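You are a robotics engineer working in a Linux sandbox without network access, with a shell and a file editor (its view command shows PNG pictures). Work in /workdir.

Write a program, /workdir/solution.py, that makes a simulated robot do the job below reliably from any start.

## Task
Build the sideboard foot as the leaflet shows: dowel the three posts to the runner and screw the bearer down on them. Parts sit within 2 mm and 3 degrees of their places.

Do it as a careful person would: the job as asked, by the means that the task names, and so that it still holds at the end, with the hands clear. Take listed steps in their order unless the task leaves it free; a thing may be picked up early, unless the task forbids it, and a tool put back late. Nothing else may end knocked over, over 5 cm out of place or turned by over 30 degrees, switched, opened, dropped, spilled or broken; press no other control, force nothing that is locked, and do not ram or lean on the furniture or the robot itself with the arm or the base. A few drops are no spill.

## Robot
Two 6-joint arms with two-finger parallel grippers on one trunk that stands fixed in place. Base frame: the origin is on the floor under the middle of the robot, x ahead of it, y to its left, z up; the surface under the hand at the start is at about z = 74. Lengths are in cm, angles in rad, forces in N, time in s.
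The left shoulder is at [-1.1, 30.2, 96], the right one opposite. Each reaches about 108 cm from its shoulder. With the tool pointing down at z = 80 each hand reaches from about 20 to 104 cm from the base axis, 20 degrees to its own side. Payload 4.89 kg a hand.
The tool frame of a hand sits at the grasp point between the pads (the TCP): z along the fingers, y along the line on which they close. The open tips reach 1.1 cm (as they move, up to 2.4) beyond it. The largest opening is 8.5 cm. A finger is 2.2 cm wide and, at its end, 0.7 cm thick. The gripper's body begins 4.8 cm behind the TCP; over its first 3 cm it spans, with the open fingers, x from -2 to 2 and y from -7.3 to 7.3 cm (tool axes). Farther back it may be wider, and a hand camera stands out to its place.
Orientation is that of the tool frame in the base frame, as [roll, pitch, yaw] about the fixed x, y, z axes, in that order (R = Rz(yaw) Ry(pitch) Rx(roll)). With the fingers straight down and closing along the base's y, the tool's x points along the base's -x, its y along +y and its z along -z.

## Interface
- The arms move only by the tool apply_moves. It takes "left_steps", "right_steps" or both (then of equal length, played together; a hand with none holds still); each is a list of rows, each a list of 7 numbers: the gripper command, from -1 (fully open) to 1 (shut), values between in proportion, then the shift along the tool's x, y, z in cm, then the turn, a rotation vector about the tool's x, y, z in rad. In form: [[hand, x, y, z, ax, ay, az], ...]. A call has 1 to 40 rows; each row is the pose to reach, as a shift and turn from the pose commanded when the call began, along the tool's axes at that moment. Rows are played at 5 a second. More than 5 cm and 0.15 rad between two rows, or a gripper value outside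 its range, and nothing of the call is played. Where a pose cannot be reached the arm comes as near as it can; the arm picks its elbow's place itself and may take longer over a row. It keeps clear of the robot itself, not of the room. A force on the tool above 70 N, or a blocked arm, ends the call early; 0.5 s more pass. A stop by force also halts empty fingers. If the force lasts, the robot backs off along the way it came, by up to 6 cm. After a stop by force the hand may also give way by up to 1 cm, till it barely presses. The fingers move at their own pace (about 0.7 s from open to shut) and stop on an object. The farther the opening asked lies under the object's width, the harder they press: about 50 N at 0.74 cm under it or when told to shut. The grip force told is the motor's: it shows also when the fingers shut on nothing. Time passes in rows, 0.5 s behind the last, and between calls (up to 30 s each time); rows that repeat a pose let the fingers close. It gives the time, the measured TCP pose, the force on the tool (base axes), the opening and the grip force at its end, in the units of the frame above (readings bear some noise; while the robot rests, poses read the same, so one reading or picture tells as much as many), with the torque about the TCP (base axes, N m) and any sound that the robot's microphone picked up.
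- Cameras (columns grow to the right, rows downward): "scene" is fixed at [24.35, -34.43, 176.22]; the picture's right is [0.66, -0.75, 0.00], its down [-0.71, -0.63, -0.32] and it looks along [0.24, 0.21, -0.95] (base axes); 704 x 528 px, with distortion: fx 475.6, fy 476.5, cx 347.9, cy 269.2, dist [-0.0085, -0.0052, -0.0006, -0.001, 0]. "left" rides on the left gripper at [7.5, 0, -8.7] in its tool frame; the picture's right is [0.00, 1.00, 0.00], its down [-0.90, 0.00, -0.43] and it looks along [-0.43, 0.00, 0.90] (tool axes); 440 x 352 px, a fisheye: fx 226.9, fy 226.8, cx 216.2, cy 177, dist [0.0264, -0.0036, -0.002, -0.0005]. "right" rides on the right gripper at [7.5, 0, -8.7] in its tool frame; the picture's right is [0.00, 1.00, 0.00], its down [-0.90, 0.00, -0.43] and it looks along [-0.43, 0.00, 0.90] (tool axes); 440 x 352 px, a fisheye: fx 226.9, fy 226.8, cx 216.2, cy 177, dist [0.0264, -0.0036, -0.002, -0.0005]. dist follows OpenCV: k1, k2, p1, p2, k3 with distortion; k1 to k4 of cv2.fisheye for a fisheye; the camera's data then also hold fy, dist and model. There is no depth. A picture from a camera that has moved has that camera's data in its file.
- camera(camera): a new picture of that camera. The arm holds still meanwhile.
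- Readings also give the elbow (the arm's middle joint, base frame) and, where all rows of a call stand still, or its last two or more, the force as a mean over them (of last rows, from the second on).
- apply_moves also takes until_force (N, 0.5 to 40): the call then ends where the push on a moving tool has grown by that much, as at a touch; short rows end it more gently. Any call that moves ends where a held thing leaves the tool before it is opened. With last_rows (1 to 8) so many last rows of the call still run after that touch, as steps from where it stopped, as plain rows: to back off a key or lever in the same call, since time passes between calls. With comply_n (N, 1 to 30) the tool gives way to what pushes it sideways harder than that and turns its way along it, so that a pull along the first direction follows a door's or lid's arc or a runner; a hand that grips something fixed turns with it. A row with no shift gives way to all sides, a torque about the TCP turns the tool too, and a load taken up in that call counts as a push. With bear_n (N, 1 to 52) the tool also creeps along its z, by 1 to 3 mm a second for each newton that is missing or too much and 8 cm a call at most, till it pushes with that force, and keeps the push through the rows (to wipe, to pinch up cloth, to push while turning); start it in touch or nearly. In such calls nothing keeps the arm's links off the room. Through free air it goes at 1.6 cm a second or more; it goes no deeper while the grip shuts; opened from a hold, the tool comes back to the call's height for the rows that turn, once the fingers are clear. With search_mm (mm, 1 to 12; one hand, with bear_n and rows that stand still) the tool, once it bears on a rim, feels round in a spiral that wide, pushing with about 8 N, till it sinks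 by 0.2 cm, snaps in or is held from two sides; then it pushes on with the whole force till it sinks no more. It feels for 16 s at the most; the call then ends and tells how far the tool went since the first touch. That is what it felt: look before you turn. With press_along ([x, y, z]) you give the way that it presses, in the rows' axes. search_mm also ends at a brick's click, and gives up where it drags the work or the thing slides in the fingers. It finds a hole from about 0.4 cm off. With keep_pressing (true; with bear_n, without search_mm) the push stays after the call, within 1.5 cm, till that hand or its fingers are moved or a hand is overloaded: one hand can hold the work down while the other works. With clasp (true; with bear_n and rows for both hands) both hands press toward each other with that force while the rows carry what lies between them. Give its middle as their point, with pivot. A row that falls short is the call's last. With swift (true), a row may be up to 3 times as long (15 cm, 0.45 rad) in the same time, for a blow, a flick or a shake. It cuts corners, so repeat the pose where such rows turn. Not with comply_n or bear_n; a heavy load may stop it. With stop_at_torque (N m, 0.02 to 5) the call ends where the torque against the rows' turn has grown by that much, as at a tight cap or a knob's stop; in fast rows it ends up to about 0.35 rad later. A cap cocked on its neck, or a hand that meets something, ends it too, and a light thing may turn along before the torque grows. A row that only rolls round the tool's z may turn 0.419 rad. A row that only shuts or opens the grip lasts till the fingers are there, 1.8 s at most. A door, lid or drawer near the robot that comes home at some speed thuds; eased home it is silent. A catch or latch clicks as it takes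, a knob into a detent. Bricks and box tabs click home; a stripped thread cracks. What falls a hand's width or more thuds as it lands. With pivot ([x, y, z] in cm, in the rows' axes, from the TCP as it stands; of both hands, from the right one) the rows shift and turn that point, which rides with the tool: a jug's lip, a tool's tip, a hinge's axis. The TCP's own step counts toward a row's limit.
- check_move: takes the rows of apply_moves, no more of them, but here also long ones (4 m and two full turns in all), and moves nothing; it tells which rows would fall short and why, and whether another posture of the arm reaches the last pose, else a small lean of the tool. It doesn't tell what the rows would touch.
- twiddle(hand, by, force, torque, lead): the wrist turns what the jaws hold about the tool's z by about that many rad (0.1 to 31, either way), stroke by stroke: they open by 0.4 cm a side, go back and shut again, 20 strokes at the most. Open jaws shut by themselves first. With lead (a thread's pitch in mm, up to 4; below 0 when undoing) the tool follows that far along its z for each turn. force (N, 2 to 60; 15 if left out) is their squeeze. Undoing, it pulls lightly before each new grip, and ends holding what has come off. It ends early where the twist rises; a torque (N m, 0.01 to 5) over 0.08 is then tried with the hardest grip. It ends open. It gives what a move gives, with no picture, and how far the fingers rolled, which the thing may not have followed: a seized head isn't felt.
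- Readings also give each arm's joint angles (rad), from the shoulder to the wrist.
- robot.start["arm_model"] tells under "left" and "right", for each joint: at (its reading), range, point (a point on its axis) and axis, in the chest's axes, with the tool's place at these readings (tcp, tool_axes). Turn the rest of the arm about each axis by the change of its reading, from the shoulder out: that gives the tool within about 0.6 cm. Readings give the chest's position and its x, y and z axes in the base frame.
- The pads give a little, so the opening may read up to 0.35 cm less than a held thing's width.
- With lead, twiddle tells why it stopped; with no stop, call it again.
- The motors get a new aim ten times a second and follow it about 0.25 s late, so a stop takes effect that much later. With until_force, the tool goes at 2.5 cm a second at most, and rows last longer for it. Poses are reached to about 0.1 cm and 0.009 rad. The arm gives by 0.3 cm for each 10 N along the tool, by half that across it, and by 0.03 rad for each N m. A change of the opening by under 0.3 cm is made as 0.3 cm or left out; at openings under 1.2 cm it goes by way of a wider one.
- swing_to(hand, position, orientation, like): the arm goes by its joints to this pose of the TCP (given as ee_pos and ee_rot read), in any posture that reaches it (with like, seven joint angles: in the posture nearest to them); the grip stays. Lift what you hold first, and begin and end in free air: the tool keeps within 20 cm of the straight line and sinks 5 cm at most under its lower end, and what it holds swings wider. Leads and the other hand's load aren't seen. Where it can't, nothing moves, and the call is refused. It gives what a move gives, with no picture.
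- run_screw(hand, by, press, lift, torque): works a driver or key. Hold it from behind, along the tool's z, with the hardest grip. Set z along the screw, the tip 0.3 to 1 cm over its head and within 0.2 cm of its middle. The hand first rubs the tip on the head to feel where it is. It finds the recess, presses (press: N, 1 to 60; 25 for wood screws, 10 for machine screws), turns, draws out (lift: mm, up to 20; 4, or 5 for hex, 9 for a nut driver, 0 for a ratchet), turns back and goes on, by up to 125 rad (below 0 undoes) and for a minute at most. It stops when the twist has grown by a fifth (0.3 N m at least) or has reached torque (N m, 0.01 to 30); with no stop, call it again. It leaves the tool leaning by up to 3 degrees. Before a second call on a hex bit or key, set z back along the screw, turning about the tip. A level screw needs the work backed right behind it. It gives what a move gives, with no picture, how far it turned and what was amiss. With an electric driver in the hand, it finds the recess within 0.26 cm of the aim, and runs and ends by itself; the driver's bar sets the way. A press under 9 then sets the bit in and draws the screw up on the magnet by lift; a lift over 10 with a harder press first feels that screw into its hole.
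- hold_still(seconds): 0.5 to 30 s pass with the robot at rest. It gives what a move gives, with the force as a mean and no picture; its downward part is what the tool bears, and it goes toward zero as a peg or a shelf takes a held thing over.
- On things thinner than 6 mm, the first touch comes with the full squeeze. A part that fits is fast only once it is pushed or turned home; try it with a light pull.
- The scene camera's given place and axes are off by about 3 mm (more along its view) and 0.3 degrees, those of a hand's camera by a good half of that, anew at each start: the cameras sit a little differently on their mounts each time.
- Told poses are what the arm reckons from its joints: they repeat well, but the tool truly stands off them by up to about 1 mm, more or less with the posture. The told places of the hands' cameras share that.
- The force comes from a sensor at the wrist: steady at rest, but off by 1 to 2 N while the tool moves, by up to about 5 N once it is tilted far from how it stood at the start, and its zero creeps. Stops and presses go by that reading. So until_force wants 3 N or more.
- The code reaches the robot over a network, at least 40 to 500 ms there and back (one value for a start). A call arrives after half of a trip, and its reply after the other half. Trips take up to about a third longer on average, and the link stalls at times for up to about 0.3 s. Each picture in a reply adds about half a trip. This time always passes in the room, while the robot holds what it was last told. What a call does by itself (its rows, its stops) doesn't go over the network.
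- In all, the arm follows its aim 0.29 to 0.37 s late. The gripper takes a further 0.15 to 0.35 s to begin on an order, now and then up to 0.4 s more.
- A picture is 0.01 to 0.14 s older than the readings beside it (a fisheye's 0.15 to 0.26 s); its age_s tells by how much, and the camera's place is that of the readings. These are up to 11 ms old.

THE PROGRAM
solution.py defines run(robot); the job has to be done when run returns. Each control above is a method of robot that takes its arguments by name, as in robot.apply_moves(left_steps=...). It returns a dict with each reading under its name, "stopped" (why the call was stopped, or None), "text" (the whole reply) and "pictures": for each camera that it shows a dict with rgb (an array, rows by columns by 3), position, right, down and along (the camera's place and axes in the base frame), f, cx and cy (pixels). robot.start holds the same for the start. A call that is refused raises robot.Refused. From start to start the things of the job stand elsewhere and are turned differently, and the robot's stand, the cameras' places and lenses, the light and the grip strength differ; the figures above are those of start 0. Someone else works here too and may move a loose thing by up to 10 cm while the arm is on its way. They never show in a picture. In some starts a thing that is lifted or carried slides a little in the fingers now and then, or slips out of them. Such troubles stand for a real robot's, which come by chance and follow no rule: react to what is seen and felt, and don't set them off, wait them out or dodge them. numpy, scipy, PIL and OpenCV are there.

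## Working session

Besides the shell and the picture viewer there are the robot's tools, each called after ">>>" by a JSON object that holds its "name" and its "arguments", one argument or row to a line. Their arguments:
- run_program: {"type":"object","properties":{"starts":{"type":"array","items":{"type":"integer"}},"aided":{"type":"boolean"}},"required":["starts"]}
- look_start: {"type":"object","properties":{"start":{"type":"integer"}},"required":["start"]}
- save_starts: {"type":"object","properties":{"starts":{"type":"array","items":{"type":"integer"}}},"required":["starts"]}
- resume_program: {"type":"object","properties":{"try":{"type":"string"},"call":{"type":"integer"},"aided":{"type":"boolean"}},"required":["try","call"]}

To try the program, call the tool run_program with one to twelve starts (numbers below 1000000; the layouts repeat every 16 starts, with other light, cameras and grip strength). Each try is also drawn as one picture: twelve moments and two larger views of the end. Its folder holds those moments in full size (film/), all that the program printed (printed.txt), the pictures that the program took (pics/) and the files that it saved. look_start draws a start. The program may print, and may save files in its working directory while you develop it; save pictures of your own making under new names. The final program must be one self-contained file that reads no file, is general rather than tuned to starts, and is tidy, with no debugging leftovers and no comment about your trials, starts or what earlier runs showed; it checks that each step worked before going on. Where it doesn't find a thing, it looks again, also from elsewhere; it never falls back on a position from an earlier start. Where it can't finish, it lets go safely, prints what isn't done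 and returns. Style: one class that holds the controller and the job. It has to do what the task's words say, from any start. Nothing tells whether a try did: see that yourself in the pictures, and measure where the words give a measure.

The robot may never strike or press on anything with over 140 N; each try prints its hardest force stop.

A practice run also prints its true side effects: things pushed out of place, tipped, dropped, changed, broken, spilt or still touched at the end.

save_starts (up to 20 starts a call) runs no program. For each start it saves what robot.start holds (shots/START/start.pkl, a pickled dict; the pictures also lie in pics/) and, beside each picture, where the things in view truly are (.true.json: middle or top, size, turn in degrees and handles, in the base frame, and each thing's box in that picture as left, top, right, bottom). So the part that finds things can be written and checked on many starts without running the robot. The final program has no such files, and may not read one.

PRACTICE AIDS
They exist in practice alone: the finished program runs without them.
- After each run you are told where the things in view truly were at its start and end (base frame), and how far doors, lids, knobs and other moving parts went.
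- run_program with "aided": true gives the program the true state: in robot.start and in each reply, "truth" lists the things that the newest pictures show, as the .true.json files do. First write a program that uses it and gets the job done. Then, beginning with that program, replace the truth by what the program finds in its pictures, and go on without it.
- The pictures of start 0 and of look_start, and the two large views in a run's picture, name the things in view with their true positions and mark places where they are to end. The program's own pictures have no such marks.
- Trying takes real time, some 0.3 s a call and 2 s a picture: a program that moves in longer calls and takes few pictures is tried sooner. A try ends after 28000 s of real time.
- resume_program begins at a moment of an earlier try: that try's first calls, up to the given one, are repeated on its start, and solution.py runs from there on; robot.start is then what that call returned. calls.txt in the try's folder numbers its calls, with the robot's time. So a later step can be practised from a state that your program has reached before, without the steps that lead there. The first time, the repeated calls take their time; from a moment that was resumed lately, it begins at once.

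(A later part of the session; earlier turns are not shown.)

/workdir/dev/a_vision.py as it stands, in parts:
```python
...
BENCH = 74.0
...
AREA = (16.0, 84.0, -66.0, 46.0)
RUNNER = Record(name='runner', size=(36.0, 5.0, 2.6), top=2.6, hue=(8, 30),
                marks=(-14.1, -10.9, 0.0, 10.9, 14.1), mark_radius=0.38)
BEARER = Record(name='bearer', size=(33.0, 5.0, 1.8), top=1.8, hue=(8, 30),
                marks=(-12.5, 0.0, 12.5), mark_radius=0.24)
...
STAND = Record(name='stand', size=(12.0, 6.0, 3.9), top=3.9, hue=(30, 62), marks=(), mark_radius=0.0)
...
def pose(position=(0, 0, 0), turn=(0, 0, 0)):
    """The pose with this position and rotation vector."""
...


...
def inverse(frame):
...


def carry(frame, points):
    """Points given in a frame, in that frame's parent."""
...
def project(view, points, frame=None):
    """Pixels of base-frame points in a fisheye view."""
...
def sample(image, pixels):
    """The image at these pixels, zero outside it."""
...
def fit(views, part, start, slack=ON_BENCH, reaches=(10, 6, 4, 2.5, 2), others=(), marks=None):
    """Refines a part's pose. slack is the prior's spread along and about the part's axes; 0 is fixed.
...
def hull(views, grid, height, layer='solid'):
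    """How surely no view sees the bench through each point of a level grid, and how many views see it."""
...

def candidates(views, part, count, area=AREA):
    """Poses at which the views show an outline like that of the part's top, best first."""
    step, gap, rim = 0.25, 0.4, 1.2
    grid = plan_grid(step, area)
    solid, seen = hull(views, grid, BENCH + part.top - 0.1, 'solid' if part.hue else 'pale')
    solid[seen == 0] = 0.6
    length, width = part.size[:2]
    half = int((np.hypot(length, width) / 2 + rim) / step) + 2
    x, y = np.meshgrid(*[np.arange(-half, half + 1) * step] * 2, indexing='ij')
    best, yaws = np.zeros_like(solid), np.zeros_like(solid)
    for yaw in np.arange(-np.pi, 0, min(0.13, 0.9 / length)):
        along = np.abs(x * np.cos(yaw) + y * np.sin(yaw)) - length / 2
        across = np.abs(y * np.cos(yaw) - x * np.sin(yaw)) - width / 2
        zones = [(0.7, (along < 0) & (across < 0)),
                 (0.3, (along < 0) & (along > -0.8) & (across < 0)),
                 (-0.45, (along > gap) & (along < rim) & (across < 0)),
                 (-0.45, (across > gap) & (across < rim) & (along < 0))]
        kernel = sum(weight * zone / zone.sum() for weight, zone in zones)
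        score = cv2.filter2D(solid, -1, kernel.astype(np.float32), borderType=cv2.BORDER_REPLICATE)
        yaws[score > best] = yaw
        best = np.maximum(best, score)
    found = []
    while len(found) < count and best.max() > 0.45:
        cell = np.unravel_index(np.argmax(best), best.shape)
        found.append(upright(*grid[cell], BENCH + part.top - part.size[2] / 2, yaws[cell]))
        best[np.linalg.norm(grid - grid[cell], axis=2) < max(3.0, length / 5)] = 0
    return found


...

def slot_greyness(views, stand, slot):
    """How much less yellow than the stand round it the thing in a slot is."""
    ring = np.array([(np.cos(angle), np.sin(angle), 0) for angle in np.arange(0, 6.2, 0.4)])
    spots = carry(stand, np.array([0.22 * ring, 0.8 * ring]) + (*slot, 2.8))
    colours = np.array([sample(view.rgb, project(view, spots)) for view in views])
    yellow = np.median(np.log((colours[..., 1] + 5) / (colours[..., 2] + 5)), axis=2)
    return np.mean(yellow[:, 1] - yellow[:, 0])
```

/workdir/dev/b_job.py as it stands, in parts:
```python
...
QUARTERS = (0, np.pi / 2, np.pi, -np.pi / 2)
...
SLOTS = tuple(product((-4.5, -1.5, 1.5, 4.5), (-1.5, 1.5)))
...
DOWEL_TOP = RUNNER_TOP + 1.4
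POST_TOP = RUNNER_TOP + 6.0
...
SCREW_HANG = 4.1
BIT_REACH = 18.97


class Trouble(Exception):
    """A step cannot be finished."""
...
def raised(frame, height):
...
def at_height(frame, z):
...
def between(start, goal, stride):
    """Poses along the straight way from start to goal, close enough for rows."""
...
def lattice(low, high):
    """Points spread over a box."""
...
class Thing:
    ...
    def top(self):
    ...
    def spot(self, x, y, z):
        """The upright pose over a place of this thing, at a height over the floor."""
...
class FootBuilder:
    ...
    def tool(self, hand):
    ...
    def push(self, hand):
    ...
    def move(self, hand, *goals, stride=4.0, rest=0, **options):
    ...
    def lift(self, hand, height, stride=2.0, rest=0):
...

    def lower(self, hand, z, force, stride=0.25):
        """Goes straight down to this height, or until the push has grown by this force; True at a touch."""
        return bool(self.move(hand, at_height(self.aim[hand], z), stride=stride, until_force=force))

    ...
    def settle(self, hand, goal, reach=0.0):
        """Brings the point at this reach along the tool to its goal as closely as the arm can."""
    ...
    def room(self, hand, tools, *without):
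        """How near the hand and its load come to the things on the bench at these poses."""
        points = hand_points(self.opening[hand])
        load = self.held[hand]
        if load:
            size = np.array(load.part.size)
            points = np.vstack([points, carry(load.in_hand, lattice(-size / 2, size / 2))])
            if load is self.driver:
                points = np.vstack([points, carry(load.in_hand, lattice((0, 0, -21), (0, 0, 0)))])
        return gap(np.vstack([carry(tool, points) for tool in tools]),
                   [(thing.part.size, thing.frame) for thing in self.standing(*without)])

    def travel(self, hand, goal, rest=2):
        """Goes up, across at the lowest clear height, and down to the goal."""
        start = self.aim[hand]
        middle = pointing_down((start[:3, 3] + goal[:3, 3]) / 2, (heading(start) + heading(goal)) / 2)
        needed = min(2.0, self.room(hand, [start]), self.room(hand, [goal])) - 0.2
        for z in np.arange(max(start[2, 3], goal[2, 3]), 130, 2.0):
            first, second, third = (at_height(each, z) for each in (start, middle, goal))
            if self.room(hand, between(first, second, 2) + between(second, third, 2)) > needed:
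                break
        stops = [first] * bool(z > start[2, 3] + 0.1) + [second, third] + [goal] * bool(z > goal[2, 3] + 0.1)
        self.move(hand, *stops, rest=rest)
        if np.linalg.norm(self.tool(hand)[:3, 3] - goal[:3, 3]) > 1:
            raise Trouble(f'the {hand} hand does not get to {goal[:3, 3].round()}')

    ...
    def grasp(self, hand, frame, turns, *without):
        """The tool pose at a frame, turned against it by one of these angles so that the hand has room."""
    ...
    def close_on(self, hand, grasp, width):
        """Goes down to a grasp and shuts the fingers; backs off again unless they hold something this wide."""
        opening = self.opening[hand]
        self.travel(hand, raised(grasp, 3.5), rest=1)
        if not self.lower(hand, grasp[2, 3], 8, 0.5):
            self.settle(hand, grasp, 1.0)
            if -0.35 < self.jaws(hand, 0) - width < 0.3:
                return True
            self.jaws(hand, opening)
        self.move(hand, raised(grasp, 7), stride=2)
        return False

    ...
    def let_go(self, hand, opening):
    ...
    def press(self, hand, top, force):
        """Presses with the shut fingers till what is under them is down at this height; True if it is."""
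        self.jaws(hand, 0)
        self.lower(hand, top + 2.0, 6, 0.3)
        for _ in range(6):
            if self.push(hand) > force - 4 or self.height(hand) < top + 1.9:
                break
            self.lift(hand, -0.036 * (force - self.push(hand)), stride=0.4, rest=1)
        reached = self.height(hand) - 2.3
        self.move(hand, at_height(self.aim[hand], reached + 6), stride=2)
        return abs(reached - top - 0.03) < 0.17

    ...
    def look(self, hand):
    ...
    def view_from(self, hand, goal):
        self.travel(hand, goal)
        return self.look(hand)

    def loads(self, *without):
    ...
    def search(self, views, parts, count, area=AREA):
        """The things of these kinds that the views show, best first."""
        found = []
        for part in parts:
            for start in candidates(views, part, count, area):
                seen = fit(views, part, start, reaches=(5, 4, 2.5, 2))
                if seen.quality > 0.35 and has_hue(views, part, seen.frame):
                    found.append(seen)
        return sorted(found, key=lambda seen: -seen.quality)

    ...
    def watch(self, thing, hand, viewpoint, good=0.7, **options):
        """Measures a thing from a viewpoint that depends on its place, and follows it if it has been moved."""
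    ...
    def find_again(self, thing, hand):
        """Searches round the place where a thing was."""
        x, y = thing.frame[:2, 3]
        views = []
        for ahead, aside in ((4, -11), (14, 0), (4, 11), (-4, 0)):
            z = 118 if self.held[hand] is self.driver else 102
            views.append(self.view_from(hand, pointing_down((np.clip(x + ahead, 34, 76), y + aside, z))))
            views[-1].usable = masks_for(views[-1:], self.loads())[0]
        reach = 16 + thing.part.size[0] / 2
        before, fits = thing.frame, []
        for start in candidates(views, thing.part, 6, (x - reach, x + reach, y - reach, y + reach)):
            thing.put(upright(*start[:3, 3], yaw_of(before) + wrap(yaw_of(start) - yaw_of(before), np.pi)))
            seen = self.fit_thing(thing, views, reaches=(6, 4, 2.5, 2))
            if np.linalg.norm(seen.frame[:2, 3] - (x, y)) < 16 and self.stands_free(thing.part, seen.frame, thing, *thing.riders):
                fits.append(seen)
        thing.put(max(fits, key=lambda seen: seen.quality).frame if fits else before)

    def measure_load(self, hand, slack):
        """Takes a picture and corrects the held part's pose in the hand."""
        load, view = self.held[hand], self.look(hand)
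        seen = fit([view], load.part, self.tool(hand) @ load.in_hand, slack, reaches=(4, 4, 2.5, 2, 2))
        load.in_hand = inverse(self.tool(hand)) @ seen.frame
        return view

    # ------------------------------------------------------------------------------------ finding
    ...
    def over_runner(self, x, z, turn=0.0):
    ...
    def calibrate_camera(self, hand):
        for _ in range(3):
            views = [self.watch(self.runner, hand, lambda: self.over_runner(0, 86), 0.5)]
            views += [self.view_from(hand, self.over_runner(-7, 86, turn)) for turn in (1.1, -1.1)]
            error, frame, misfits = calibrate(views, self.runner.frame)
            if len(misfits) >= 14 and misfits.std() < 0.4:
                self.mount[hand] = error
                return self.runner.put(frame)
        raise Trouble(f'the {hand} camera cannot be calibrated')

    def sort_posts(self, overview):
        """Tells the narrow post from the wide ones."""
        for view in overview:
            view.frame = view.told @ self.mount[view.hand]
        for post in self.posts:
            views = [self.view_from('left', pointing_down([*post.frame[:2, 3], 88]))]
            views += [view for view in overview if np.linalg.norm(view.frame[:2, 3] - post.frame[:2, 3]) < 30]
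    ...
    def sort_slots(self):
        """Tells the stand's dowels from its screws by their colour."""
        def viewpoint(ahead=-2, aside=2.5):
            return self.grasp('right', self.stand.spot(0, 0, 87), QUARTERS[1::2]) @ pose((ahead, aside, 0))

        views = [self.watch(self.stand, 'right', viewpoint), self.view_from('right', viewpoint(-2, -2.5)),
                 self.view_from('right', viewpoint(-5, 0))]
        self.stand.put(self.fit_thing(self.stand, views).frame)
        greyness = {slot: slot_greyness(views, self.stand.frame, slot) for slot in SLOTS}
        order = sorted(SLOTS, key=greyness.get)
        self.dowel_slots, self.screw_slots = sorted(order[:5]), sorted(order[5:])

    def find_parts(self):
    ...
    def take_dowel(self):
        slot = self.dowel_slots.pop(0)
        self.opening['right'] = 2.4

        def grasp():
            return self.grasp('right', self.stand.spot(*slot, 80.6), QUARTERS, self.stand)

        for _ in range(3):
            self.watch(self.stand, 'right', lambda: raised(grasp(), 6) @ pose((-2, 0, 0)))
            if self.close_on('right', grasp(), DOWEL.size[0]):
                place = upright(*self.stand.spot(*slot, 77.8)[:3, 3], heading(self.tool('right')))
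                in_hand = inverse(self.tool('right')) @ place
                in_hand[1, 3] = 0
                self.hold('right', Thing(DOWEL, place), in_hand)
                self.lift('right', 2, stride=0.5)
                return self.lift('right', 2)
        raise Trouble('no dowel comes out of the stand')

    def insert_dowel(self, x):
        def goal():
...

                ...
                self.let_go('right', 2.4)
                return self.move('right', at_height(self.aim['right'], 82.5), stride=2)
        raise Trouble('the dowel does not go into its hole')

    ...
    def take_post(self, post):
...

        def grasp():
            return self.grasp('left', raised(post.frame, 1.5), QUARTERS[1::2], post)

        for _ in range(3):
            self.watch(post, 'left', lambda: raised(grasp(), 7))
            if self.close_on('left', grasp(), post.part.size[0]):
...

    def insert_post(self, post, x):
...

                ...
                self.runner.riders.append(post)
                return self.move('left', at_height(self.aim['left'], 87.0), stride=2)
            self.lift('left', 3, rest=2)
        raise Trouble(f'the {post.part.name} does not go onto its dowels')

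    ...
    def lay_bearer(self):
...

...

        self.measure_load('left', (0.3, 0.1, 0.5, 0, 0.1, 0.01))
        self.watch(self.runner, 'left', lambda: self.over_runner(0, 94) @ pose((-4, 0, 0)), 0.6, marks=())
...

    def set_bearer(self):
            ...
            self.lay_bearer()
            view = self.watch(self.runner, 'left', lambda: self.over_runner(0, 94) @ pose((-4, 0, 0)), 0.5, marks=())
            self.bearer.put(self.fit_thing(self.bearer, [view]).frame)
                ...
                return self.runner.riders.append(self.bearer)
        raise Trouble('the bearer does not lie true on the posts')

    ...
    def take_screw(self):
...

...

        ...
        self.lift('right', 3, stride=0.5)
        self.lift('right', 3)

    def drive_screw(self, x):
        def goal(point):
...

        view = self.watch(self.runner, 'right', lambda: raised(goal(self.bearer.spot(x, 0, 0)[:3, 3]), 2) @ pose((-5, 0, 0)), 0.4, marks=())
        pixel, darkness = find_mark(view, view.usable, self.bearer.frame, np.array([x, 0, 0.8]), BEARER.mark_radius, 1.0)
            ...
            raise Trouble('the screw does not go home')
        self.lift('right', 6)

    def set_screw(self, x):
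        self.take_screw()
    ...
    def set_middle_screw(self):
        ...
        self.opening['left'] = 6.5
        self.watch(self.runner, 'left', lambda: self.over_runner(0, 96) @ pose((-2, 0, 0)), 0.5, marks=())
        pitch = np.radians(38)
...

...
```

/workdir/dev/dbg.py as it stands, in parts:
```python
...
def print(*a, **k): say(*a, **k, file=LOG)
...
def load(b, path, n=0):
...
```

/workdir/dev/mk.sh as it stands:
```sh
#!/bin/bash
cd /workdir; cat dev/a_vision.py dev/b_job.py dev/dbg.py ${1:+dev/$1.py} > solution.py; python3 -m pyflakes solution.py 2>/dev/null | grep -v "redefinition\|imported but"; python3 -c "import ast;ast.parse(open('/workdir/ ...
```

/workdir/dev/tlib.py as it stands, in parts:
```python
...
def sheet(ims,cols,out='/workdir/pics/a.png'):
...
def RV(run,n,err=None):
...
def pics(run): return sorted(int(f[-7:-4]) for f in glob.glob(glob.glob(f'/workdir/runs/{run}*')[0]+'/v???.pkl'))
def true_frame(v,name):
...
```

View /workdir/start0/pics/000_scene.png

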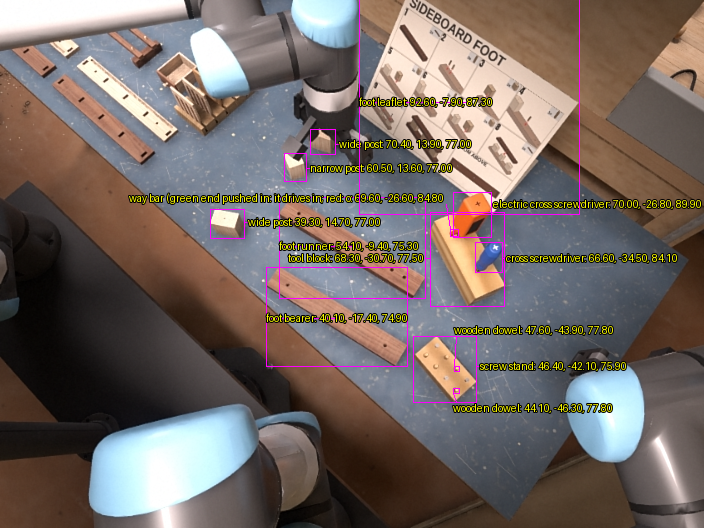

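```bash
cd /workdir; cat > dev/t13.py <<'E'
exec(open('/workdir/dev/tlib.py').read())
for run in ['020_start112','020_start113','020_start114','020_start115','021_start113','022_start114','022_start115','022_start116','022_start118','022_start120']:
    try: vs=[v for v in (RV(run,n) for n in pics(run)[:24]) if 'sort_slots' in v.who]
    except Exception as e: print(run,e); continue
    if not vs: print(run,'none'); continue
    fr=fit(vs,STAND,true_frame(vs[0],'screw stand')).frame
    tr=[t for v in vs for t in v.truth if 'dowel' in t['name']]
    out=[]
    for slot in SLOTS:
        c=carry(fr,(*slot,0)); isd=any(np.hypot(*(np.array(t['centre'])-c)[:2])<0.6 for t in tr)
        disc=np.array([(r*np.cos(a),r*np.sin(a),0) for r in (0.18,0.27) for a in np.arange(0,6.2,0.4)])
        sp=carry(fr,disc+(*slot,3.2))
        sp2=carry(fr,disc+(*slot,2.9))
        w=np.concatenate([sample(v.warmth,project(v,sp2))[sample(v.exposed,project(v,sp2))>0.99] for v in vs])
        out.append((isd,len(w),np.median(w) if len(w) else -1,np.mean(w) if len(w) else -1))
    d=[o for o in out if o[0]]; s=[o for o in out if not o[0]]
    print(run,len(vs),'D',np.array([o[2] for o in d]),'S',np.array([o[2] for o in s]),'n',min(o[1] for o in out), ''.join('D' if o[0] else 's' for o in out))
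E
python3 dev/t13.py; grep -h "dowel" -A0 runs/022_start112/log.txt | head -0; python3 - <<'E'
import json,glob
d=json.load(open(glob.glob('/workdir/shots/3/pics/*scene*.true.json')[0]))
for t in (d if isinstance(d,list) else d.get('things',d)): print({k:v for k,v in t.items() if k!='box'})
E
```

```text
020_start112 matmul: Input operand 1 does not have enough dimensions (has 0, gufunc core with signature (n?,k),(k,m?)->(n?,m?) requires 1)
020_start113 matmul: Input operand 1 does not have enough dimensions (has 0, gufunc core with signature (n?,k),(k,m?)->(n?,m?) requires 1)
020_start114 matmul: Input operand 1 does not have enough dimensions (has 0, gufunc core with signature (n?,k),(k,m?)->(n?,m?) requires 1)
020_start115 matmul: Input operand 1 does not have enough dimensions (has 0, gufunc core with signature (n?,k),(k,m?)->(n?,m?) requires 1)
021_start113 3 D [0.192 0.162 0.205 0.22  0.163] S [0.02  0.013 0.151] n 96 DsDDsDDs
022_start114 3 D [0.243 0.209 0.217 0.214 0.184] S [0.083 0.029 0.089] n 82 DsDDsDDs
022_start115 3 D [0.27  0.211 0.263 0.226 0.205] S [-0.009  0.029  0.085] n 28 DsDDsDDs
022_start116 3 D [0.254 0.22  0.226 0.212 0.194] S [0.005 0.051 0.077] n 86 DsDDsDDs
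022_start118 3 D [0.261 0.229 0.238 0.229 0.201] S [0.051 0.059 0.138] n 66 DsDDsDDs
022_start120 3 D [0.24  0.217 0.227 0.228 0.2  ] S [0.007 0.028 0.067] n 96 DsDDsDDs
{'name': 'foot runner', 'centre': [43.1, -3.6, 75.3], 'size': [36.0, 5.0, 2.6], 'yaw': -92.0, 'tilt': 180, 'foot_top_z': [74.0, 76.6]}
{'name': 'wide post', 'centre': [33.5, 26.8, 77.0], 'size': [6.0, 5.6, 3.6], 'yaw': 158.0, 'tilt': 90, 'foot_top_z': [74.0, 80.0]}
{'name': 'narrow post', 'centre': [53.0, 19.1, 77.0], 'size': [6.0, 4.0, 3.6], 'yaw': 120.0, 'tilt': 90, 'foot_top_z': [74.0, 80.0]}
{'name': 'wide post', 'centre': [52.3, 28.2, 77.0], 'size': [6.0, 5.6, 3.6], 'yaw': 158.0, 'tilt': 90, 'foot_top_z': [74.0, 80.0]}
{'name': 'foot bearer', 'centre': [31.3, -10.3, 74.9], 'size': [33.0, 5.0, 1.8], 'yaw': -78.0, 'tilt': 180, 'foot_top_z': [74.0, 75.8]}
{'name': 'wooden dowel', 'centre': [32.3, -31.8, 77.8], 'size': [0.8, 0.8, 3.0], 'yaw': -72.0, 'tilt': 0, 'foot_top_z': [76.3, 79.3]}
{'name': 'wooden dowel', 'centre': [33.2, -34.7, 77.8], 'size': [0.8, 0.8, 3.0], 'yaw': -72.0, 'tilt': 0, 'foot_top_z': [76.3, 79.3]}
{'name': 'wood screw', 'centre': [34.2, -37.5, 76.6], 'size': [0.8, 0.8, 4.3], 'yaw': -72.0, 'tilt': 1, 'foot_top_z': [74.5, 78.8]}
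{'name': 'wooden dowel', 'centre': [35.1, -40.4, 77.8], 'size': [0.8, 0.8, 3.0], 'yaw': -72.0, 'tilt': 0, 'foot_top_z': [76.3, 79.3]}
{'name': 'wood screw', 'centre': [35.1, -30.9, 76.6], 'size': [0.8, 0.8, 4.3], 'yaw': -72.0, 'tilt': 1, 'foot_top_z': [74.5, 78.8]}
{'name': 'wooden dowel', 'centre': [36.0, -33.7, 77.8], 'size': [0.8, 0.8, 3.0], 'yaw': -72.0, 'tilt': 0, 'foot_top_z': [76.3, 79.3]}
{'name': 'wooden dowel', 'centre': [37.0, -36.6, 77.8], 'size': [0.8, 0.8, 3.0], 'yaw': -72.0, 'tilt': 0, 'foot_top_z': [76.3, 79.3]}
{'name': 'wood screw', 'centre': [38.0, -39.4, 76.6], 'size': [0.8, 0.8, 4.3], 'yaw': -72.0, 'tilt': 1, 'foot_top_z': [74.5, 78.8]}
{'name': 'cross screwdriver', 'centre': [49.2, -45.2, 84.1], 'size': [3.2, 2.8, 19.0], 'yaw': -83.0, 'tilt': 1, 'foot_top_z': [74.6, 93.6]}
{'name': 'electric cross screwdriver', 'centre': [48.0, -36.9, 89.9], 'size': [4.2, 4.2, 13.4], 'yaw': -83.0, 'tilt': 0, 'foot_top_z': [83.2, 96.6]}
{'name': 'way bar (green end pushed in: it drives in; red: o', 'centre': [47.5, -36.9, 84.8], 'moves': 'slides', 'axis': [-0.99, -0.13, -0.01], 'now': 0.5, 'shut_open': [-0.5, 0.5]}
```

```bash
cd /workdir; sed -i "s/'020_start112','020_start113','020_start114','020_start115',/'021_start112',/; s/np.median(w) if len(w)/np.percentile(w,15) if len(w)/; s/for r in (0.18,0.27)/for r in (0.12,0.22,0.32)/" dev/t13.py; python3 dev/t13.py; cat > dev/t14.py <<'E'
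exec(open('/workdir/dev/tlib.py').read())
rows=[]
for run in ['021_start113','022_start118']:
    vs=[v for v in (RV(run,n) for n in pics(run)[:24]) if 'sort_slots' in v.who]
    fr=fit(vs,STAND,true_frame(vs[0],'screw stand')).frame
    for v in vs:
        g=np.stack(np.meshgrid(np.arange(-6,6,.03),np.arange(-3.2,3.2,.03)),-1); p=np.dstack([g,np.full(g.shape[:2],2.9)])
        rows.append(np.clip(sample(v.rgb,project(v,carry(fr,p))),0,255).astype(np.uint8)[...,::-1])
sheet(rows,3)
E
python3 dev/t14.py
```

```text
021_start112 none
021_start113 3 D [0.077 0.047 0.109 0.159 0.076] S [-0.015 -0.029  0.018] n 144 DsDDsDDs
022_start114 3 D [0.215 0.19  0.206 0.189 0.176] S [ 0.03  -0.008  0.044] n 122 DsDDsDDs
022_start115 3 D [0.186 0.182 0.201 0.206 0.186] S [-0.028 -0.032  0.045] n 41 DsDDsDDs
022_start116 3 D [0.203 0.194 0.185 0.185 0.163] S [-0.027  0.013  0.058] n 127 DsDDsDDs
022_start118 3 D [0.23  0.209 0.206 0.197 0.185] S [-0.004  0.012  0.087] n 99 DsDDsDDs
022_start120 3 D [0.202 0.173 0.192 0.199 0.17 ] S [-0.03  -0.018  0.038] n 144 DsDDsDDs
```

View /workdir/pics/a.png

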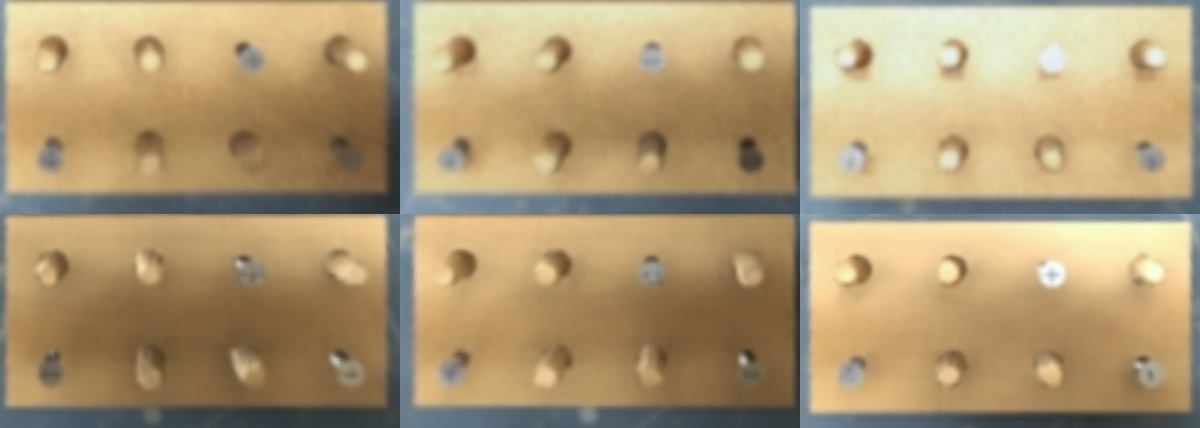

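```bash
cd /workdir; sed -i "s/sample(v.warmth,project(v,sp2))/sample(np.log((v.rgb[...,1]+5)\/(v.rgb[...,2]+5)),project(v,sp2))/" dev/t13.py; python3 dev/t13.py;  sed -i "s/percentile(w,15)/percentile(w,25)/" dev/t13.py; python3 dev/t13.py
```

```text
021_start112 none
021_start113 3 D [0.125 0.085 0.184 0.242 0.128] S [-0.01  -0.022  0.032] n 144 DsDDsDDs
022_start114 3 D [0.297 0.262 0.278 0.257 0.244] S [0.039 0.005 0.065] n 122 DsDDsDDs
022_start115 3 D [0.262 0.259 0.3   0.287 0.257] S [-0.025 -0.029  0.044] n 41 DsDDsDDs
022_start116 3 D [0.271 0.258 0.244 0.248 0.224] S [-0.029  0.019  0.093] n 127 DsDDsDDs
022_start118 3 D [0.314 0.282 0.273 0.267 0.252] S [-0.013  0.022  0.124] n 99 DsDDsDDs
022_start120 3 D [0.27  0.237 0.253 0.272 0.237] S [-0.032 -0.014  0.053] n 144 DsDDsDDs
021_start112 none
021_start113 3 D [0.209 0.151 0.237 0.269 0.215] S [ 0.002 -0.011  0.081] n 144 DsDDsDDs
022_start114 3 D [0.306 0.269 0.287 0.27  0.248] S [0.061 0.028 0.095] n 122 DsDDsDDs
022_start115 3 D [0.298 0.271 0.306 0.294 0.263] S [-0.019 -0.012  0.052] n 41 DsDDsDDs
022_start116 3 D [0.284 0.27  0.256 0.261 0.24 ] S [-0.023  0.053  0.1  ] n 127 DsDDsDDs
022_start118 3 D [0.319 0.29  0.277 0.28  0.259] S [0.002 0.034 0.141] n 99 DsDDsDDs
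022_start120 3 D [0.285 0.256 0.264 0.284 0.246] S [-0.012  0.008  0.078] n 144 DsDDsDDs
```

```bash
cd /workdir; sed -i "s/\[sample(v.exposed,project(v,sp2))>0.99\]/[sample(v.usable*(v.light<np.log(LIM)),project(v,sp2))>0.99]/" dev/t13.py; for l in 215 195; do sed "s/LIM/$l/" dev/t13.py > /tmp/t.py; python3 /tmp/t.py; done
```

```text
021_start112 none
021_start113 3 D [0.283 0.241 0.266 0.272 0.238] S [0.003 0.013 0.081] n 87 DsDDsDDs
022_start114 3 D [0.305 0.266 0.273 0.27  0.248] S [0.061 0.028 0.095] n 130 DsDDsDDs
022_start115 3 D [0.328 0.272 0.33  0.296 0.264] S [-0.022  0.063  0.052] n 41 DsDDsDDs
022_start116 3 D [0.285 0.272 0.256 0.261 0.247] S [-0.023  0.053  0.1  ] n 121 DsDDsDDs
022_start118 3 D [0.316 0.293 0.277 0.28  0.259] S [0.002 0.052 0.141] n 98 DsDDsDDs
022_start120 3 D [0.285 0.267 0.264 0.284 0.246] S [-0.012  0.014  0.078] n 128 DsDDsDDs
021_start112 none
021_start113 3 D [0.345 0.285 0.291 0.293 0.298] S [0.013 0.013 0.081] n 42 DsDDsDDs
022_start114 3 D [0.311 0.284 0.292 0.283 0.256] S [0.061 0.04  0.095] n 66 DsDDsDDs
022_start115 3 D [0.394 0.304 0.357 0.306 0.295] S [-0.025  0.067  0.058] n 18 DsDDsDDs
022_start116 3 D [0.294 0.275 0.275 0.263 0.257] S [-0.012  0.053  0.1  ] n 84 DsDDsDDs
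022_start118 3 D [0.342 0.303 0.317 0.288 0.298] S [0.002 0.055 0.142] n 56 DsDDsDDs
022_start120 3 D [0.309 0.289 0.264 0.284 0.27 ] S [-0.003  0.02   0.078] n 97 DsDDsDDs
```

```bash
cd /workdir; python3 - <<'E'
import re
a=open('dev/a_vision.py').read()
i=a.index('def slot_greyness')
a=a[:i]+'''def slot_yellowness(views, stand, slot):
    """How yellow the greyest part of the thing in a slot is, leaving out glare."""
    disc = np.array([(r * np.cos(angle), r * np.sin(angle), 0) for r in (0.12, 0.22, 0.32) for angle in np.arange(0, 6.2, 0.4)])
    spots = carry(stand, disc + (*slot, 2.9))
    colours = np.concatenate([sample(view.rgb, project(view, spots)) for view in views]) + 5
    light = colours.mean(axis=1)
    colours = colours[light <= max(210, np.percentile(light, 30))]
    return np.percentile(np.log(colours[:, 1] / colours[:, 2]), 18)
'''
a=a.replace("solid, seen = hull(views, grid, BENCH + part.top - 0.1,","solid, seen = hull(views, grid, top - 0.1,")
a=a.replace("def candidates(views, part, count, area=AREA):","def candidates(views, part, top, count, area=AREA):")
a=a.replace("BENCH + part.top - part.size[2] / 2, yaws[cell]","top - part.size[2] / 2, yaws[cell]")
a=a.replace("an outline like that of the part's top, best first","an outline like that of the part's top at this height, best first")
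open('dev/a_vision.py','w').write(a)

b=open('dev/b_job.py').read()
def rep(old,new,count=1):
    global b
    assert b.count(old)>=1,old
    b=b.replace(old,new) if count==0 else b.replace(old,new,count)
rep("candidates(views, part, count, area)","candidates(views, part, BENCH + part.top, count, area)")
rep("candidates(views, thing.part, 6,","candidates(views, thing.part, thing.top(), 6,")
rep('''        greyness = {slot: slot_greyness(views, self.stand.frame, slot) for slot in SLOTS}
        order = sorted(SLOTS, key=greyness.get)
        self.dowel_slots, self.screw_slots = sorted(order[:5]), sorted(order[5:])
''','''        order = sorted(SLOTS, key=partial(slot_yellowness, views, self.stand.frame))
        self.screw_slots, self.dowel_slots = sorted(order[:3]), sorted(order[3:])
''')
rep("BIT_REACH = 18.97\n","BIT_REACH = 18.97\nSAG = 3.0\n")
rep('''            size = np.array(load.part.size)
            points = np.vstack([points, carry(load.in_hand, lattice(-size / 2, size / 2))])
            if load is self.driver:
                points = np.vstack([points, carry(load.in_hand, lattice((0, 0, -21), (0, 0, 0)))])
''','''            size = np.array(load.part.size)
            body = carry(load.in_hand, lattice(-size / 2, size / 2))
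            if load is self.driver:
                body = np.vstack([body, carry(load.in_hand, lattice((0, 0, -21), (0, 0, 0)))])
            points = np.vstack([points, body, body + (0, 0, SAG / 2), body + (0, 0, SAG)])
''')
rep('''"""How near the hand and its load come to the things on the bench at these poses."""''','''"""How near the hand and its load, which may sag, come to the things on the bench at these poses."""''')
rep('''        needed = min(2.0, self.room(hand, [start]), self.room(hand, [goal])) - 0.2
        for z in np.arange(max(start[2, 3], goal[2, 3]), 130, 2.0):''','''        for z in np.arange(max(start[2, 3], goal[2, 3]), 130, 1.5):''')
rep("between(second, third, 2)) > needed:","between(second, third, 2)) > 1.5:")
rep('''        self.travel(hand, goal)
        return self.look(hand)
''','''        while self.room(hand, [goal]) < 1.5:
            goal = raised(goal, 1.5)
        self.travel(hand, goal)
        return self.look(hand)
''')
rep('''    def lower(self, hand, z''','''    def rise(self, hand, z):
        """Goes straight up to this height, also out of a hard push."""
        for _ in range(3):
            if not self.move(hand, at_height(self.aim[hand], z), stride=2):
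                break

    def lower(self, hand, z''')
rep("self.move(hand, at_height(self.aim[hand], reached + 6), stride=2)","self.rise(hand, reached + 6)")
rep("self.move('right', at_height(self.aim['right'], 82.5), stride=2)","self.rise('right', 82.5)")
rep("self.move('left', at_height(self.aim['left'], 87.0), stride=2)","self.rise('left', 87.0)")
rep("self.travel(hand, raised(grasp, 3.5), rest=1)","self.travel(hand, raised(grasp, 5.5), rest=1)")
rep('''        seen = fit([view], load.part, self.tool(hand) @ load.in_hand, slack, reaches=(4, 4, 2.5, 2, 2))
        load.in_hand = inverse(self.tool(hand)) @ seen.frame
        return view
''','''        fits = []
        for slide in (0, 0.7, 1.4, 2.1, 2.8, 3.5, -0.7):
            start = self.tool(hand) @ pose((0, 0, slide)) @ load.in_hand
            fits.append(fit([view], load.part, start, slack, reaches=(4, 4, 2.5, 2, 2)))
            if fits[-1].quality > 0.85:
                break
        load.in_hand = inverse(self.tool(hand)) @ max(fits, key=lambda seen: seen.quality).frame
''')
rep("raised(post.frame, 1.5), QUARTERS","raised(post.frame, 0.7), QUARTERS")
rep("self.watch(post, 'left', lambda: raised(grasp(), 7))","self.watch(post, 'left', lambda: raised(grasp(), 8))")
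i=b.index("        for _ in range(3):\n            self.measure_load('left', (0.01, 0.3"); j=b.index("        raise Trouble(f'the {post.part.name} does not go onto")
b=b[:i]+'''        for _ in range(3):
            self.watch(self.runner, 'left', lambda: self.over_runner(x, 87) @ pose((-4, 0, 0)),
                       marks=[mark for mark in RUNNER.marks if mark > x + 3])
            self.measure_load('left', POST_PLAY)
            self.move('left', raised(goal(), 1), goal(), stride=2, rest=1)
            self.settle('left', goal(), 4.0)
            self.lower('left', goal()[2, 3] - 1.9, 22, 0.15)
            self.measure_load('left', POST_PLAY)
            if (self.tool('left') @ post.in_hand)[2, 3] < DOWEL_TOP + 2.7:
                self.let_go('left', post.part.size[0] + 2.0)
                post.frame = self.runner.spot(x, 0, POST_TOP - 3)
                self.runner.riders.append(post)
                return self.rise('left', 87.0)
            self.lift('left', 3, rest=2)
'''+b[j:]
rep("SAG = 3.0\n","SAG = 3.0\nPOST_PLAY = (0.01, 0.1, 0.5, 0.05, 0, 0)\nBEARER_PLAY = (0.3, 0.1, 0.5, 0, 0.1, 0.01)\n")
rep("self.measure_load('left', (0.3, 0.1, 0.5, 0, 0.1, 0.01))","self.measure_load('left', BEARER_PLAY)",0)
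i=b.index("            view = self.watch(self.runner, 'left', lambda: self.over_runner(0, 94) @ pose((-4, 0, 0)), 0.5"); j=b.index("        raise Trouble('the bearer does not lie true")
b=b[:i]+'''            self.watch(self.bearer, 'left', lambda: self.over_runner(0, 95) @ pose((-4, 0, 0)), 0.5)
            holes = np.outer(BEARER.marks, (1, 0, 0))
            if np.abs(carry(inverse(self.runner.frame) @ self.bearer.frame, holes) - holes)[:, :2].max() < 0.15:
                return self.bearer.riders.append(self.runner)
'''+b[j:]
rep("view = self.watch(self.runner, 'right', lambda: raised(goal(self.bearer.spot(x, 0, 0)[:3, 3]), 2) @ pose((-5, 0, 0)), 0.4, marks=())",
    "view = self.watch(self.bearer, 'right', lambda: raised(goal(self.bearer.spot(x, 0, 0)[:3, 3]), 2) @ pose((-4, 0, 0)), 0.5)")
rep("self.watch(self.runner, 'left', lambda: self.over_runner(0, 96) @ pose((-2, 0, 0)), 0.5, marks=())","self.watch(self.bearer, 'left', lambda: self.over_runner(0, 96) @ pose((-2, 0, 0)), 0.5)")
rep("self.watch(self.stand, 'right', lambda: raised(grasp(), 6) @ pose((-2, 0, 0)))","self.watch(self.stand, 'right', lambda: raised(grasp(), 6) @ pose((-2, 0, 0)), 0.55)")
rep("self.watch(self.stand, 'right', viewpoint),","self.watch(self.stand, 'right', viewpoint, 0.55),")
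rep('''        self.lift('right', 6)

    def set_screw''','''        self.lift('right', 6, rest=2)
        self.look('right')

    def set_screw''')
rep('''        self.lift('right', 3)

    def drive_screw''','''        self.lift('right', 3, rest=2)
        self.look('right')

    def drive_screw''')
open('dev/b_job.py','w').write(b)
d=open('dev/dbg.py').read()
d=d.replace('slot_greyness','slot_yellowness')
open('dev/dbg.py','w').write(d)
E
dev/mk.sh; grep -n "greyness" dev/*.py | head
```

```text
(no output)
```

>>> {"name": "run_program", "arguments": {
  "starts": [113,114,120],
  "aided": true
}}

```text
start 113: the program ran to its end; ended at 512 s after 292 calls; force stops 0; side effects: none; picture: runs/023_start113/film.png
truly, at the start (base frame, cm): foot runner middle [52.6, -7.9, 75.3], turned -74.0 degrees; wide post middle [51.7, 26.5, 77.0], turned 177.0 degrees; narrow post middle [38.1, 18.8, 77.0], turned 166.0 degrees; wide post middle [59.7, 20.8, 77.0], turned -172.0 degrees; foot bearer middle [39.7, -5.2, 74.9], turned -93.0 degrees; wooden dowel middle [34.3, -30.1, 77.8], turned -97.0 degrees; wooden dowel middle [33.9, -33.1, 77.8], turned -97.0 degrees; wood screw middle [33.6, -36.1, 76.6], turned -97.0 degrees; wooden dowel middle [33.2, -39.0, 77.8], turned -97.0 degrees; wood screw middle [37.3, -30.5, 76.6], turned -97.0 degrees; wooden dowel middle [36.9, -33.4, 77.8], turned -97.0 degrees; wooden dowel middle [36.5, -36.4, 77.8], turned -97.0 degrees; wood screw middle [36.2, -39.4, 76.6], turned -97.0 degrees; electric cross screwdriver middle [58.3, -37.5, 89.9], turned -127.0 degrees; cross screwdriver middle [53.3, -44.2, 84.1], turned -127.0 degrees; way bar (green end pushed in: it drives in; red: o middle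 [57.9, -37.2, 84.8], slid to 0.5 (shut -0.5, open 0.5)
truly, at the end (base frame, cm): foot runner middle [52.8, -8.1, 75.3], turned -74.0 degrees; wide post middle [56.3, -20.1, 79.6], turned -87.0 degrees; narrow post middle [52.8, -8.1, 79.6], turned -92.0 degrees; wide post middle [49.3, 3.9, 79.6], turned 129.0 degrees; foot bearer middle [52.8, -7.9, 83.5], turned -74.0 degrees; wood screw middle [37.3, -30.5, 76.6], turned -97.0 degrees; wood screw middle [36.2, -39.4, 76.6], turned -97.0 degrees; cross screwdriver middle [53.3, -44.2, 84.1], turned -127.0 degrees; electric cross screwdriver middle [58.3, -37.5, 89.9], turned -127.0 degrees; foot leaflet middle [83.6, -6.6, 87.3], turned -94.0 degrees; way bar (green end pushed in: it drives in; red: o middle [57.9, -37.2, 84.8], slid to 0.5 (shut -0.5, open 0.5); screw stand middle [35.2, -34.7, 75.9], turned -97.0 degrees; tool block middle [55.8, -40.9, 77.5], turned -127.0 degrees; electric cross screwdriver shaft middle [58.3, -37.5, 79.5], turned to -0.0 degrees (shut 0.0, open 360.0)
truly, parts that move: way bar (green end pushed in: it drives in; red: o slides from -5 (shut) to 5 (open) mm: 5 at the start, 5 to 5 on the way, 5 at the end; electric cross screwdriver shaft turns from 0 (shut) to 360 (open) degrees: -0 at the start, -0 to -0 on the way, -0 at the end

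start 114: the program ran to its end; ended at 875 s after 356 calls; force stops 1, the hardest at 70 N; side effects: foot post is still touched; foot drivers power is still touched; picture: runs/023_start114/film.png
truly, at the start (base frame, cm): foot runner middle [54.4, -9.3, 75.3], turned -78.0 degrees; wide post middle [42.5, 16.7, 77.0], turned 173.0 degrees; narrow post middle [36.2, 13.7, 77.0], turned 161.0 degrees; wide post middle [57.2, 14.2, 77.0], turned 144.0 degrees; foot bearer middle [41.0, -8.0, 74.9], turned -79.0 degrees; wooden dowel middle [40.4, -34.2, 77.8], turned -126.0 degrees; wooden dowel middle [38.7, -36.7, 77.8], turned -126.0 degrees; wood screw middle [36.9, -39.1, 76.6], turned -126.0 degrees; wooden dowel middle [35.1, -41.5, 77.8], turned -126.0 degrees; wood screw middle [42.9, -36.0, 76.6], turned -126.0 degrees; wooden dowel middle [41.1, -38.4, 77.8], turned -126.0 degrees; wooden dowel middle [39.3, -40.9, 77.8], turned -126.0 degrees; wood screw middle [37.6, -43.3, 76.6], turned -126.0 degrees; cross screwdriver middle [57.4, -43.4, 84.1], turned -124.0 degrees; electric cross screwdriver middle [62.0, -36.4, 89.9], turned -124.0 degrees; way bar (green end pushed in: it drives in; red: o middle [61.6, -36.2, 84.8], slid to 0.5 (shut -0.5, open 0.5)
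truly, at the end (base frame, cm): foot runner middle [54.3, -9.4, 75.3], turned -78.0 degrees; wide post middle [56.8, -21.7, 79.6], turned 12.0 degrees; narrow post middle [54.3, -9.4, 79.6], turned -17.0 degrees; wide post middle [51.7, 2.8, 79.6], turned 149.0 degrees; foot bearer middle [54.3, -9.5, 83.5], turned -78.0 degrees; electric cross screwdriver middle [54.0, -9.1, 103.5], turned -180.0 degrees; way bar (green end pushed in: it drives in; red: o middle [53.9, -8.6, 98.5], slid to 0.5 (shut -0.5, open 0.5); electric cross screwdriver shaft middle [53.9, -9.1, 93.1], turned to -15978.5 degrees (shut 0.0, open 360.0); foot leaflet middle [79.9, 2.8, 87.3], turned -75.0 degrees; tool block middle [59.6, -40.0, 77.5], turned -124.0 degrees; screw stand middle [38.9, -38.7, 75.9], turned -127.0 degrees; cross screwdriver middle [57.3, -43.4, 84.1], turned -124.0 degrees
truly, parts that move: way bar (green end pushed in: it drives in; red: o slides from -5 (shut) to 5 (open) mm: 5 at the start, 5 to 5 on the way, 5 at the end; electric cross screwdriver shaft turns from 0 (shut) to 360 (open) degrees: -0 at the start, -15978.5 to -0 on the way, -15978.5 at the end

start 120: the program ran to its end; ended at 383 s after 223 calls; force stops 1, the hardest at 70 N; side effects: none; picture: runs/023_start120/film.png
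truly, at the start (base frame, cm): foot runner middle [47.9, -4.4, 75.3], turned -89.0 degrees; wide post middle [32.7, 19.2, 77.0], turned -172.0 degrees; narrow post middle [47.1, 21.4, 77.0], turned 156.0 degrees; wide post middle [39.6, 17.6, 77.0], turned 169.0 degrees; foot bearer middle [31.6, -5.7, 74.9], turned -86.0 degrees; wooden dowel middle [37.3, -31.3, 77.8], turned -82.0 degrees; wooden dowel middle [37.7, -34.3, 77.8], turned -82.0 degrees; wood screw middle [38.1, -37.3, 76.6], turned -82.0 degrees; wooden dowel middle [38.5, -40.2, 77.8], turned -82.0 degrees; wood screw middle [40.3, -30.9, 76.6], turned -82.0 degrees; wooden dowel middle [40.7, -33.9, 77.8], turned -82.0 degrees; wooden dowel middle [41.1, -36.8, 77.8], turned -82.0 degrees; wood screw middle [41.5, -39.8, 76.6], turned -82.0 degrees; cross screwdriver middle [59.9, -28.0, 84.1], turned -76.0 degrees; electric cross screwdriver middle [57.7, -19.9, 89.9], turned -76.0 degrees; screw stand middle [39.4, -35.5, 75.9], turned -82.0 degrees
truly, at the end (base frame, cm): foot runner middle [48.0, -4.6, 75.3], turned -89.0 degrees; wide post middle [48.3, -17.1, 79.6], turned -109.0 degrees; narrow post middle [48.0, -4.6, 79.6], turned 180.0 degrees; wide post middle [47.7, 7.9, 79.6], turned 130.0 degrees; foot bearer middle [28.9, -6.3, 74.9], turned -84.0 degrees; wood screw middle [38.1, -37.3, 76.6], turned -82.0 degrees; wood screw middle [40.3, -30.9, 76.6], turned -82.0 degrees; wood screw middle [41.5, -39.8, 76.6], turned -82.0 degrees; electric cross screwdriver middle [57.7, -19.9, 89.9], turned -76.0 degrees; way bar (green end pushed in: it drives in; red: o middle [57.3, -20.1, 84.8], slid to 0.5 (shut -0.5, open 0.5); screw stand middle [39.4, -35.5, 75.9], turned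 -82.0 degrees; electric cross screwdriver shaft middle [57.8, -19.9, 79.5], turned to -0.0 degrees (shut 0.0, open 360.0); cross screwdriver middle [59.9, -28.0, 84.1], turned -76.0 degrees; tool block middle [58.9, -24.1, 77.5], turned -76.0 degrees
truly, parts that move: way bar (green end pushed in: it drives in; red: o slides from -5 (shut) to 5 (open) mm: 5 at the start, 5 to 5 on the way, 5 at the end; electric cross screwdriver shaft turns from 0 (shut) to 360 (open) degrees: -0 at the start, -0 to -0 on the way, -0 at the end
```

```bash
cd /workdir; for s in 113 114 120; do echo == $s; grep -E "Stopped|CRASH|MOVED|built" runs/023_start$s/log.txt | cut -c1-150; done; sed -n '/STEP 10/,$p' runs/023_start113/log.txt | cut -c1-170; echo; sed -n '/STEP 9/,$p' runs/023_start120/log.txt | cut -c1-190
```

```text
== 113
MOVED foot bearer [39.7, -5.2, 74.9] -93.0 -> [37.7, 0.3, 74.9] -95.0
Stopped: the bearer does not lie true on the posts. Not done: lay the bearer on the posts; take the driver; drive the right screw; drive the left scre
== 114
Stopped: the controller broke the call off; the robot may have moved. Not done: drive the middle screw; put the driver back; check the foot.
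== 120
Stopped: the bearer has slipped out of the left hand. Not done: lay the bearer on the posts; take the driver; drive the right screw; drive the left sc

STEP 9 lay the bearer on the posts
#211 t369 l travel<watch<take_bearer<set_bearer [35.64 -5.57 86.88] F [-0.5  0.2  0. ] w 7.51 g 0 
#212 pic l watch<take_bearer<set_bearer 
   fit bearer q1.00 n128 m3 d [-0.17 -0.05  0.  ] [ 0.   0.  -0.2] err [ 0.02  0.04 -0.  ] fit_thing<watch<take_bearer<se
#213 t373 l travel<watch<take_bearer<set_bearer [31.66 -5.61 83.41] F [-0.3 -0.1  0.1] w 7.51 g 0 
#214 pic l watch<take_bearer<set_bearer 
   fit bearer q1.00 n48 m3 d [-0.02 -0.01  0.  ] [ 0.   0.  -0.1] err [ 0.01  0.05 -0.  ] fit_thing<watch<take_bearer<se
#215 t375 l travel<close_on<take_bearer<set_bearer [31.6  -5.64 81.88] F [-0.6  0.3  0. ] w 7.51 g 0 
#216 t378 l lower<close_on<take_bearer<set_bearer [31.64 -5.66 76.37] F [-0.8  0.   0.6] w 7.51 g 0 
#217 t380 l jaws<close_on<take_bearer<set_bearer [31.63 -5.67 76.38] F [-1.1  0.6  0.1] w 4.99 g 49 
#218 t381 l take_bearer<set_bearer [31.59 -5.61 79.41] F [-0.6  0.1 -2. ] w 4.99 g 49 
#219 pic l measure_load<lay_bearer<set_bearer<finish INHAND bearer [-0.01 -0.01  1.51] tilt 180 model [0.  0.  1.5]
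   fit bearer q0.75 n20 m1 d [0.11 0.08 0.27] [-0.   1.3 -0.5] err [ 0.08 -0.12  0.28] measure_load<lay_bearer<set_be
   fit bearer q0.65 n20 m1 d [0.17 0.08 0.94] [ 0.  -2.6  0.4] err [ 0.09 -0.17  0.25] measure_load<lay_bearer<set_be
   fit bearer q0.00 n25 m0 d [0. 0. 0.] [ 0.  0. -0.] err [ 0.   -0.02 -1.39] measure_load<lay_bearer<set_be
   fit bearer q0.00 n26 m0 d [0. 0. 0.] [ 0.  0. -0.] err [ 0.   -0.02 -2.09] measure_load<lay_bearer<set_be
   fit bearer q0.20 n30 m0 d [-0.   -0.01 -0.06] [ 0.   0.7 -0. ] err [-0.01 -0.02 -2.85] measure_load<lay_bearer<set_be
   fit bearer q0.17 n35 m0 d [0.   0.04 0.2 ] [ 0.   0.6 -0. ] err [ 0.04 -0.02 -3.29] measure_load<lay_bearer<set_be
   fit bearer q0.75 n20 m1 d [ 0.13  0.08 -0.41] [-0.   1.5 -0.5] err [ 0.08 -0.14  0.3 ] measure_load<lay_bearer<set_be
#220 t383 l travel<watch<lay_bearer<set_bearer [31.58 -5.6  93.23] F [-0.6  0.4  0. ] w 1.48 g 2 stopped in row 4 (left hand): the held thing left the tool; the commanded pose is now the mea
Stopped: the bearer has slipped out of the left hand. Not done: lay the bearer on the posts; take the driver; drive the right screw; drive the left screw; drive the middle screw; put the dri
#221 pic l finish INHAND bearer [ 0.53  2.71 18.33] tilt 180 model [ 0.11 -0.08  1.23]
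#222 pic r finish 
#223 pic s finish 
```

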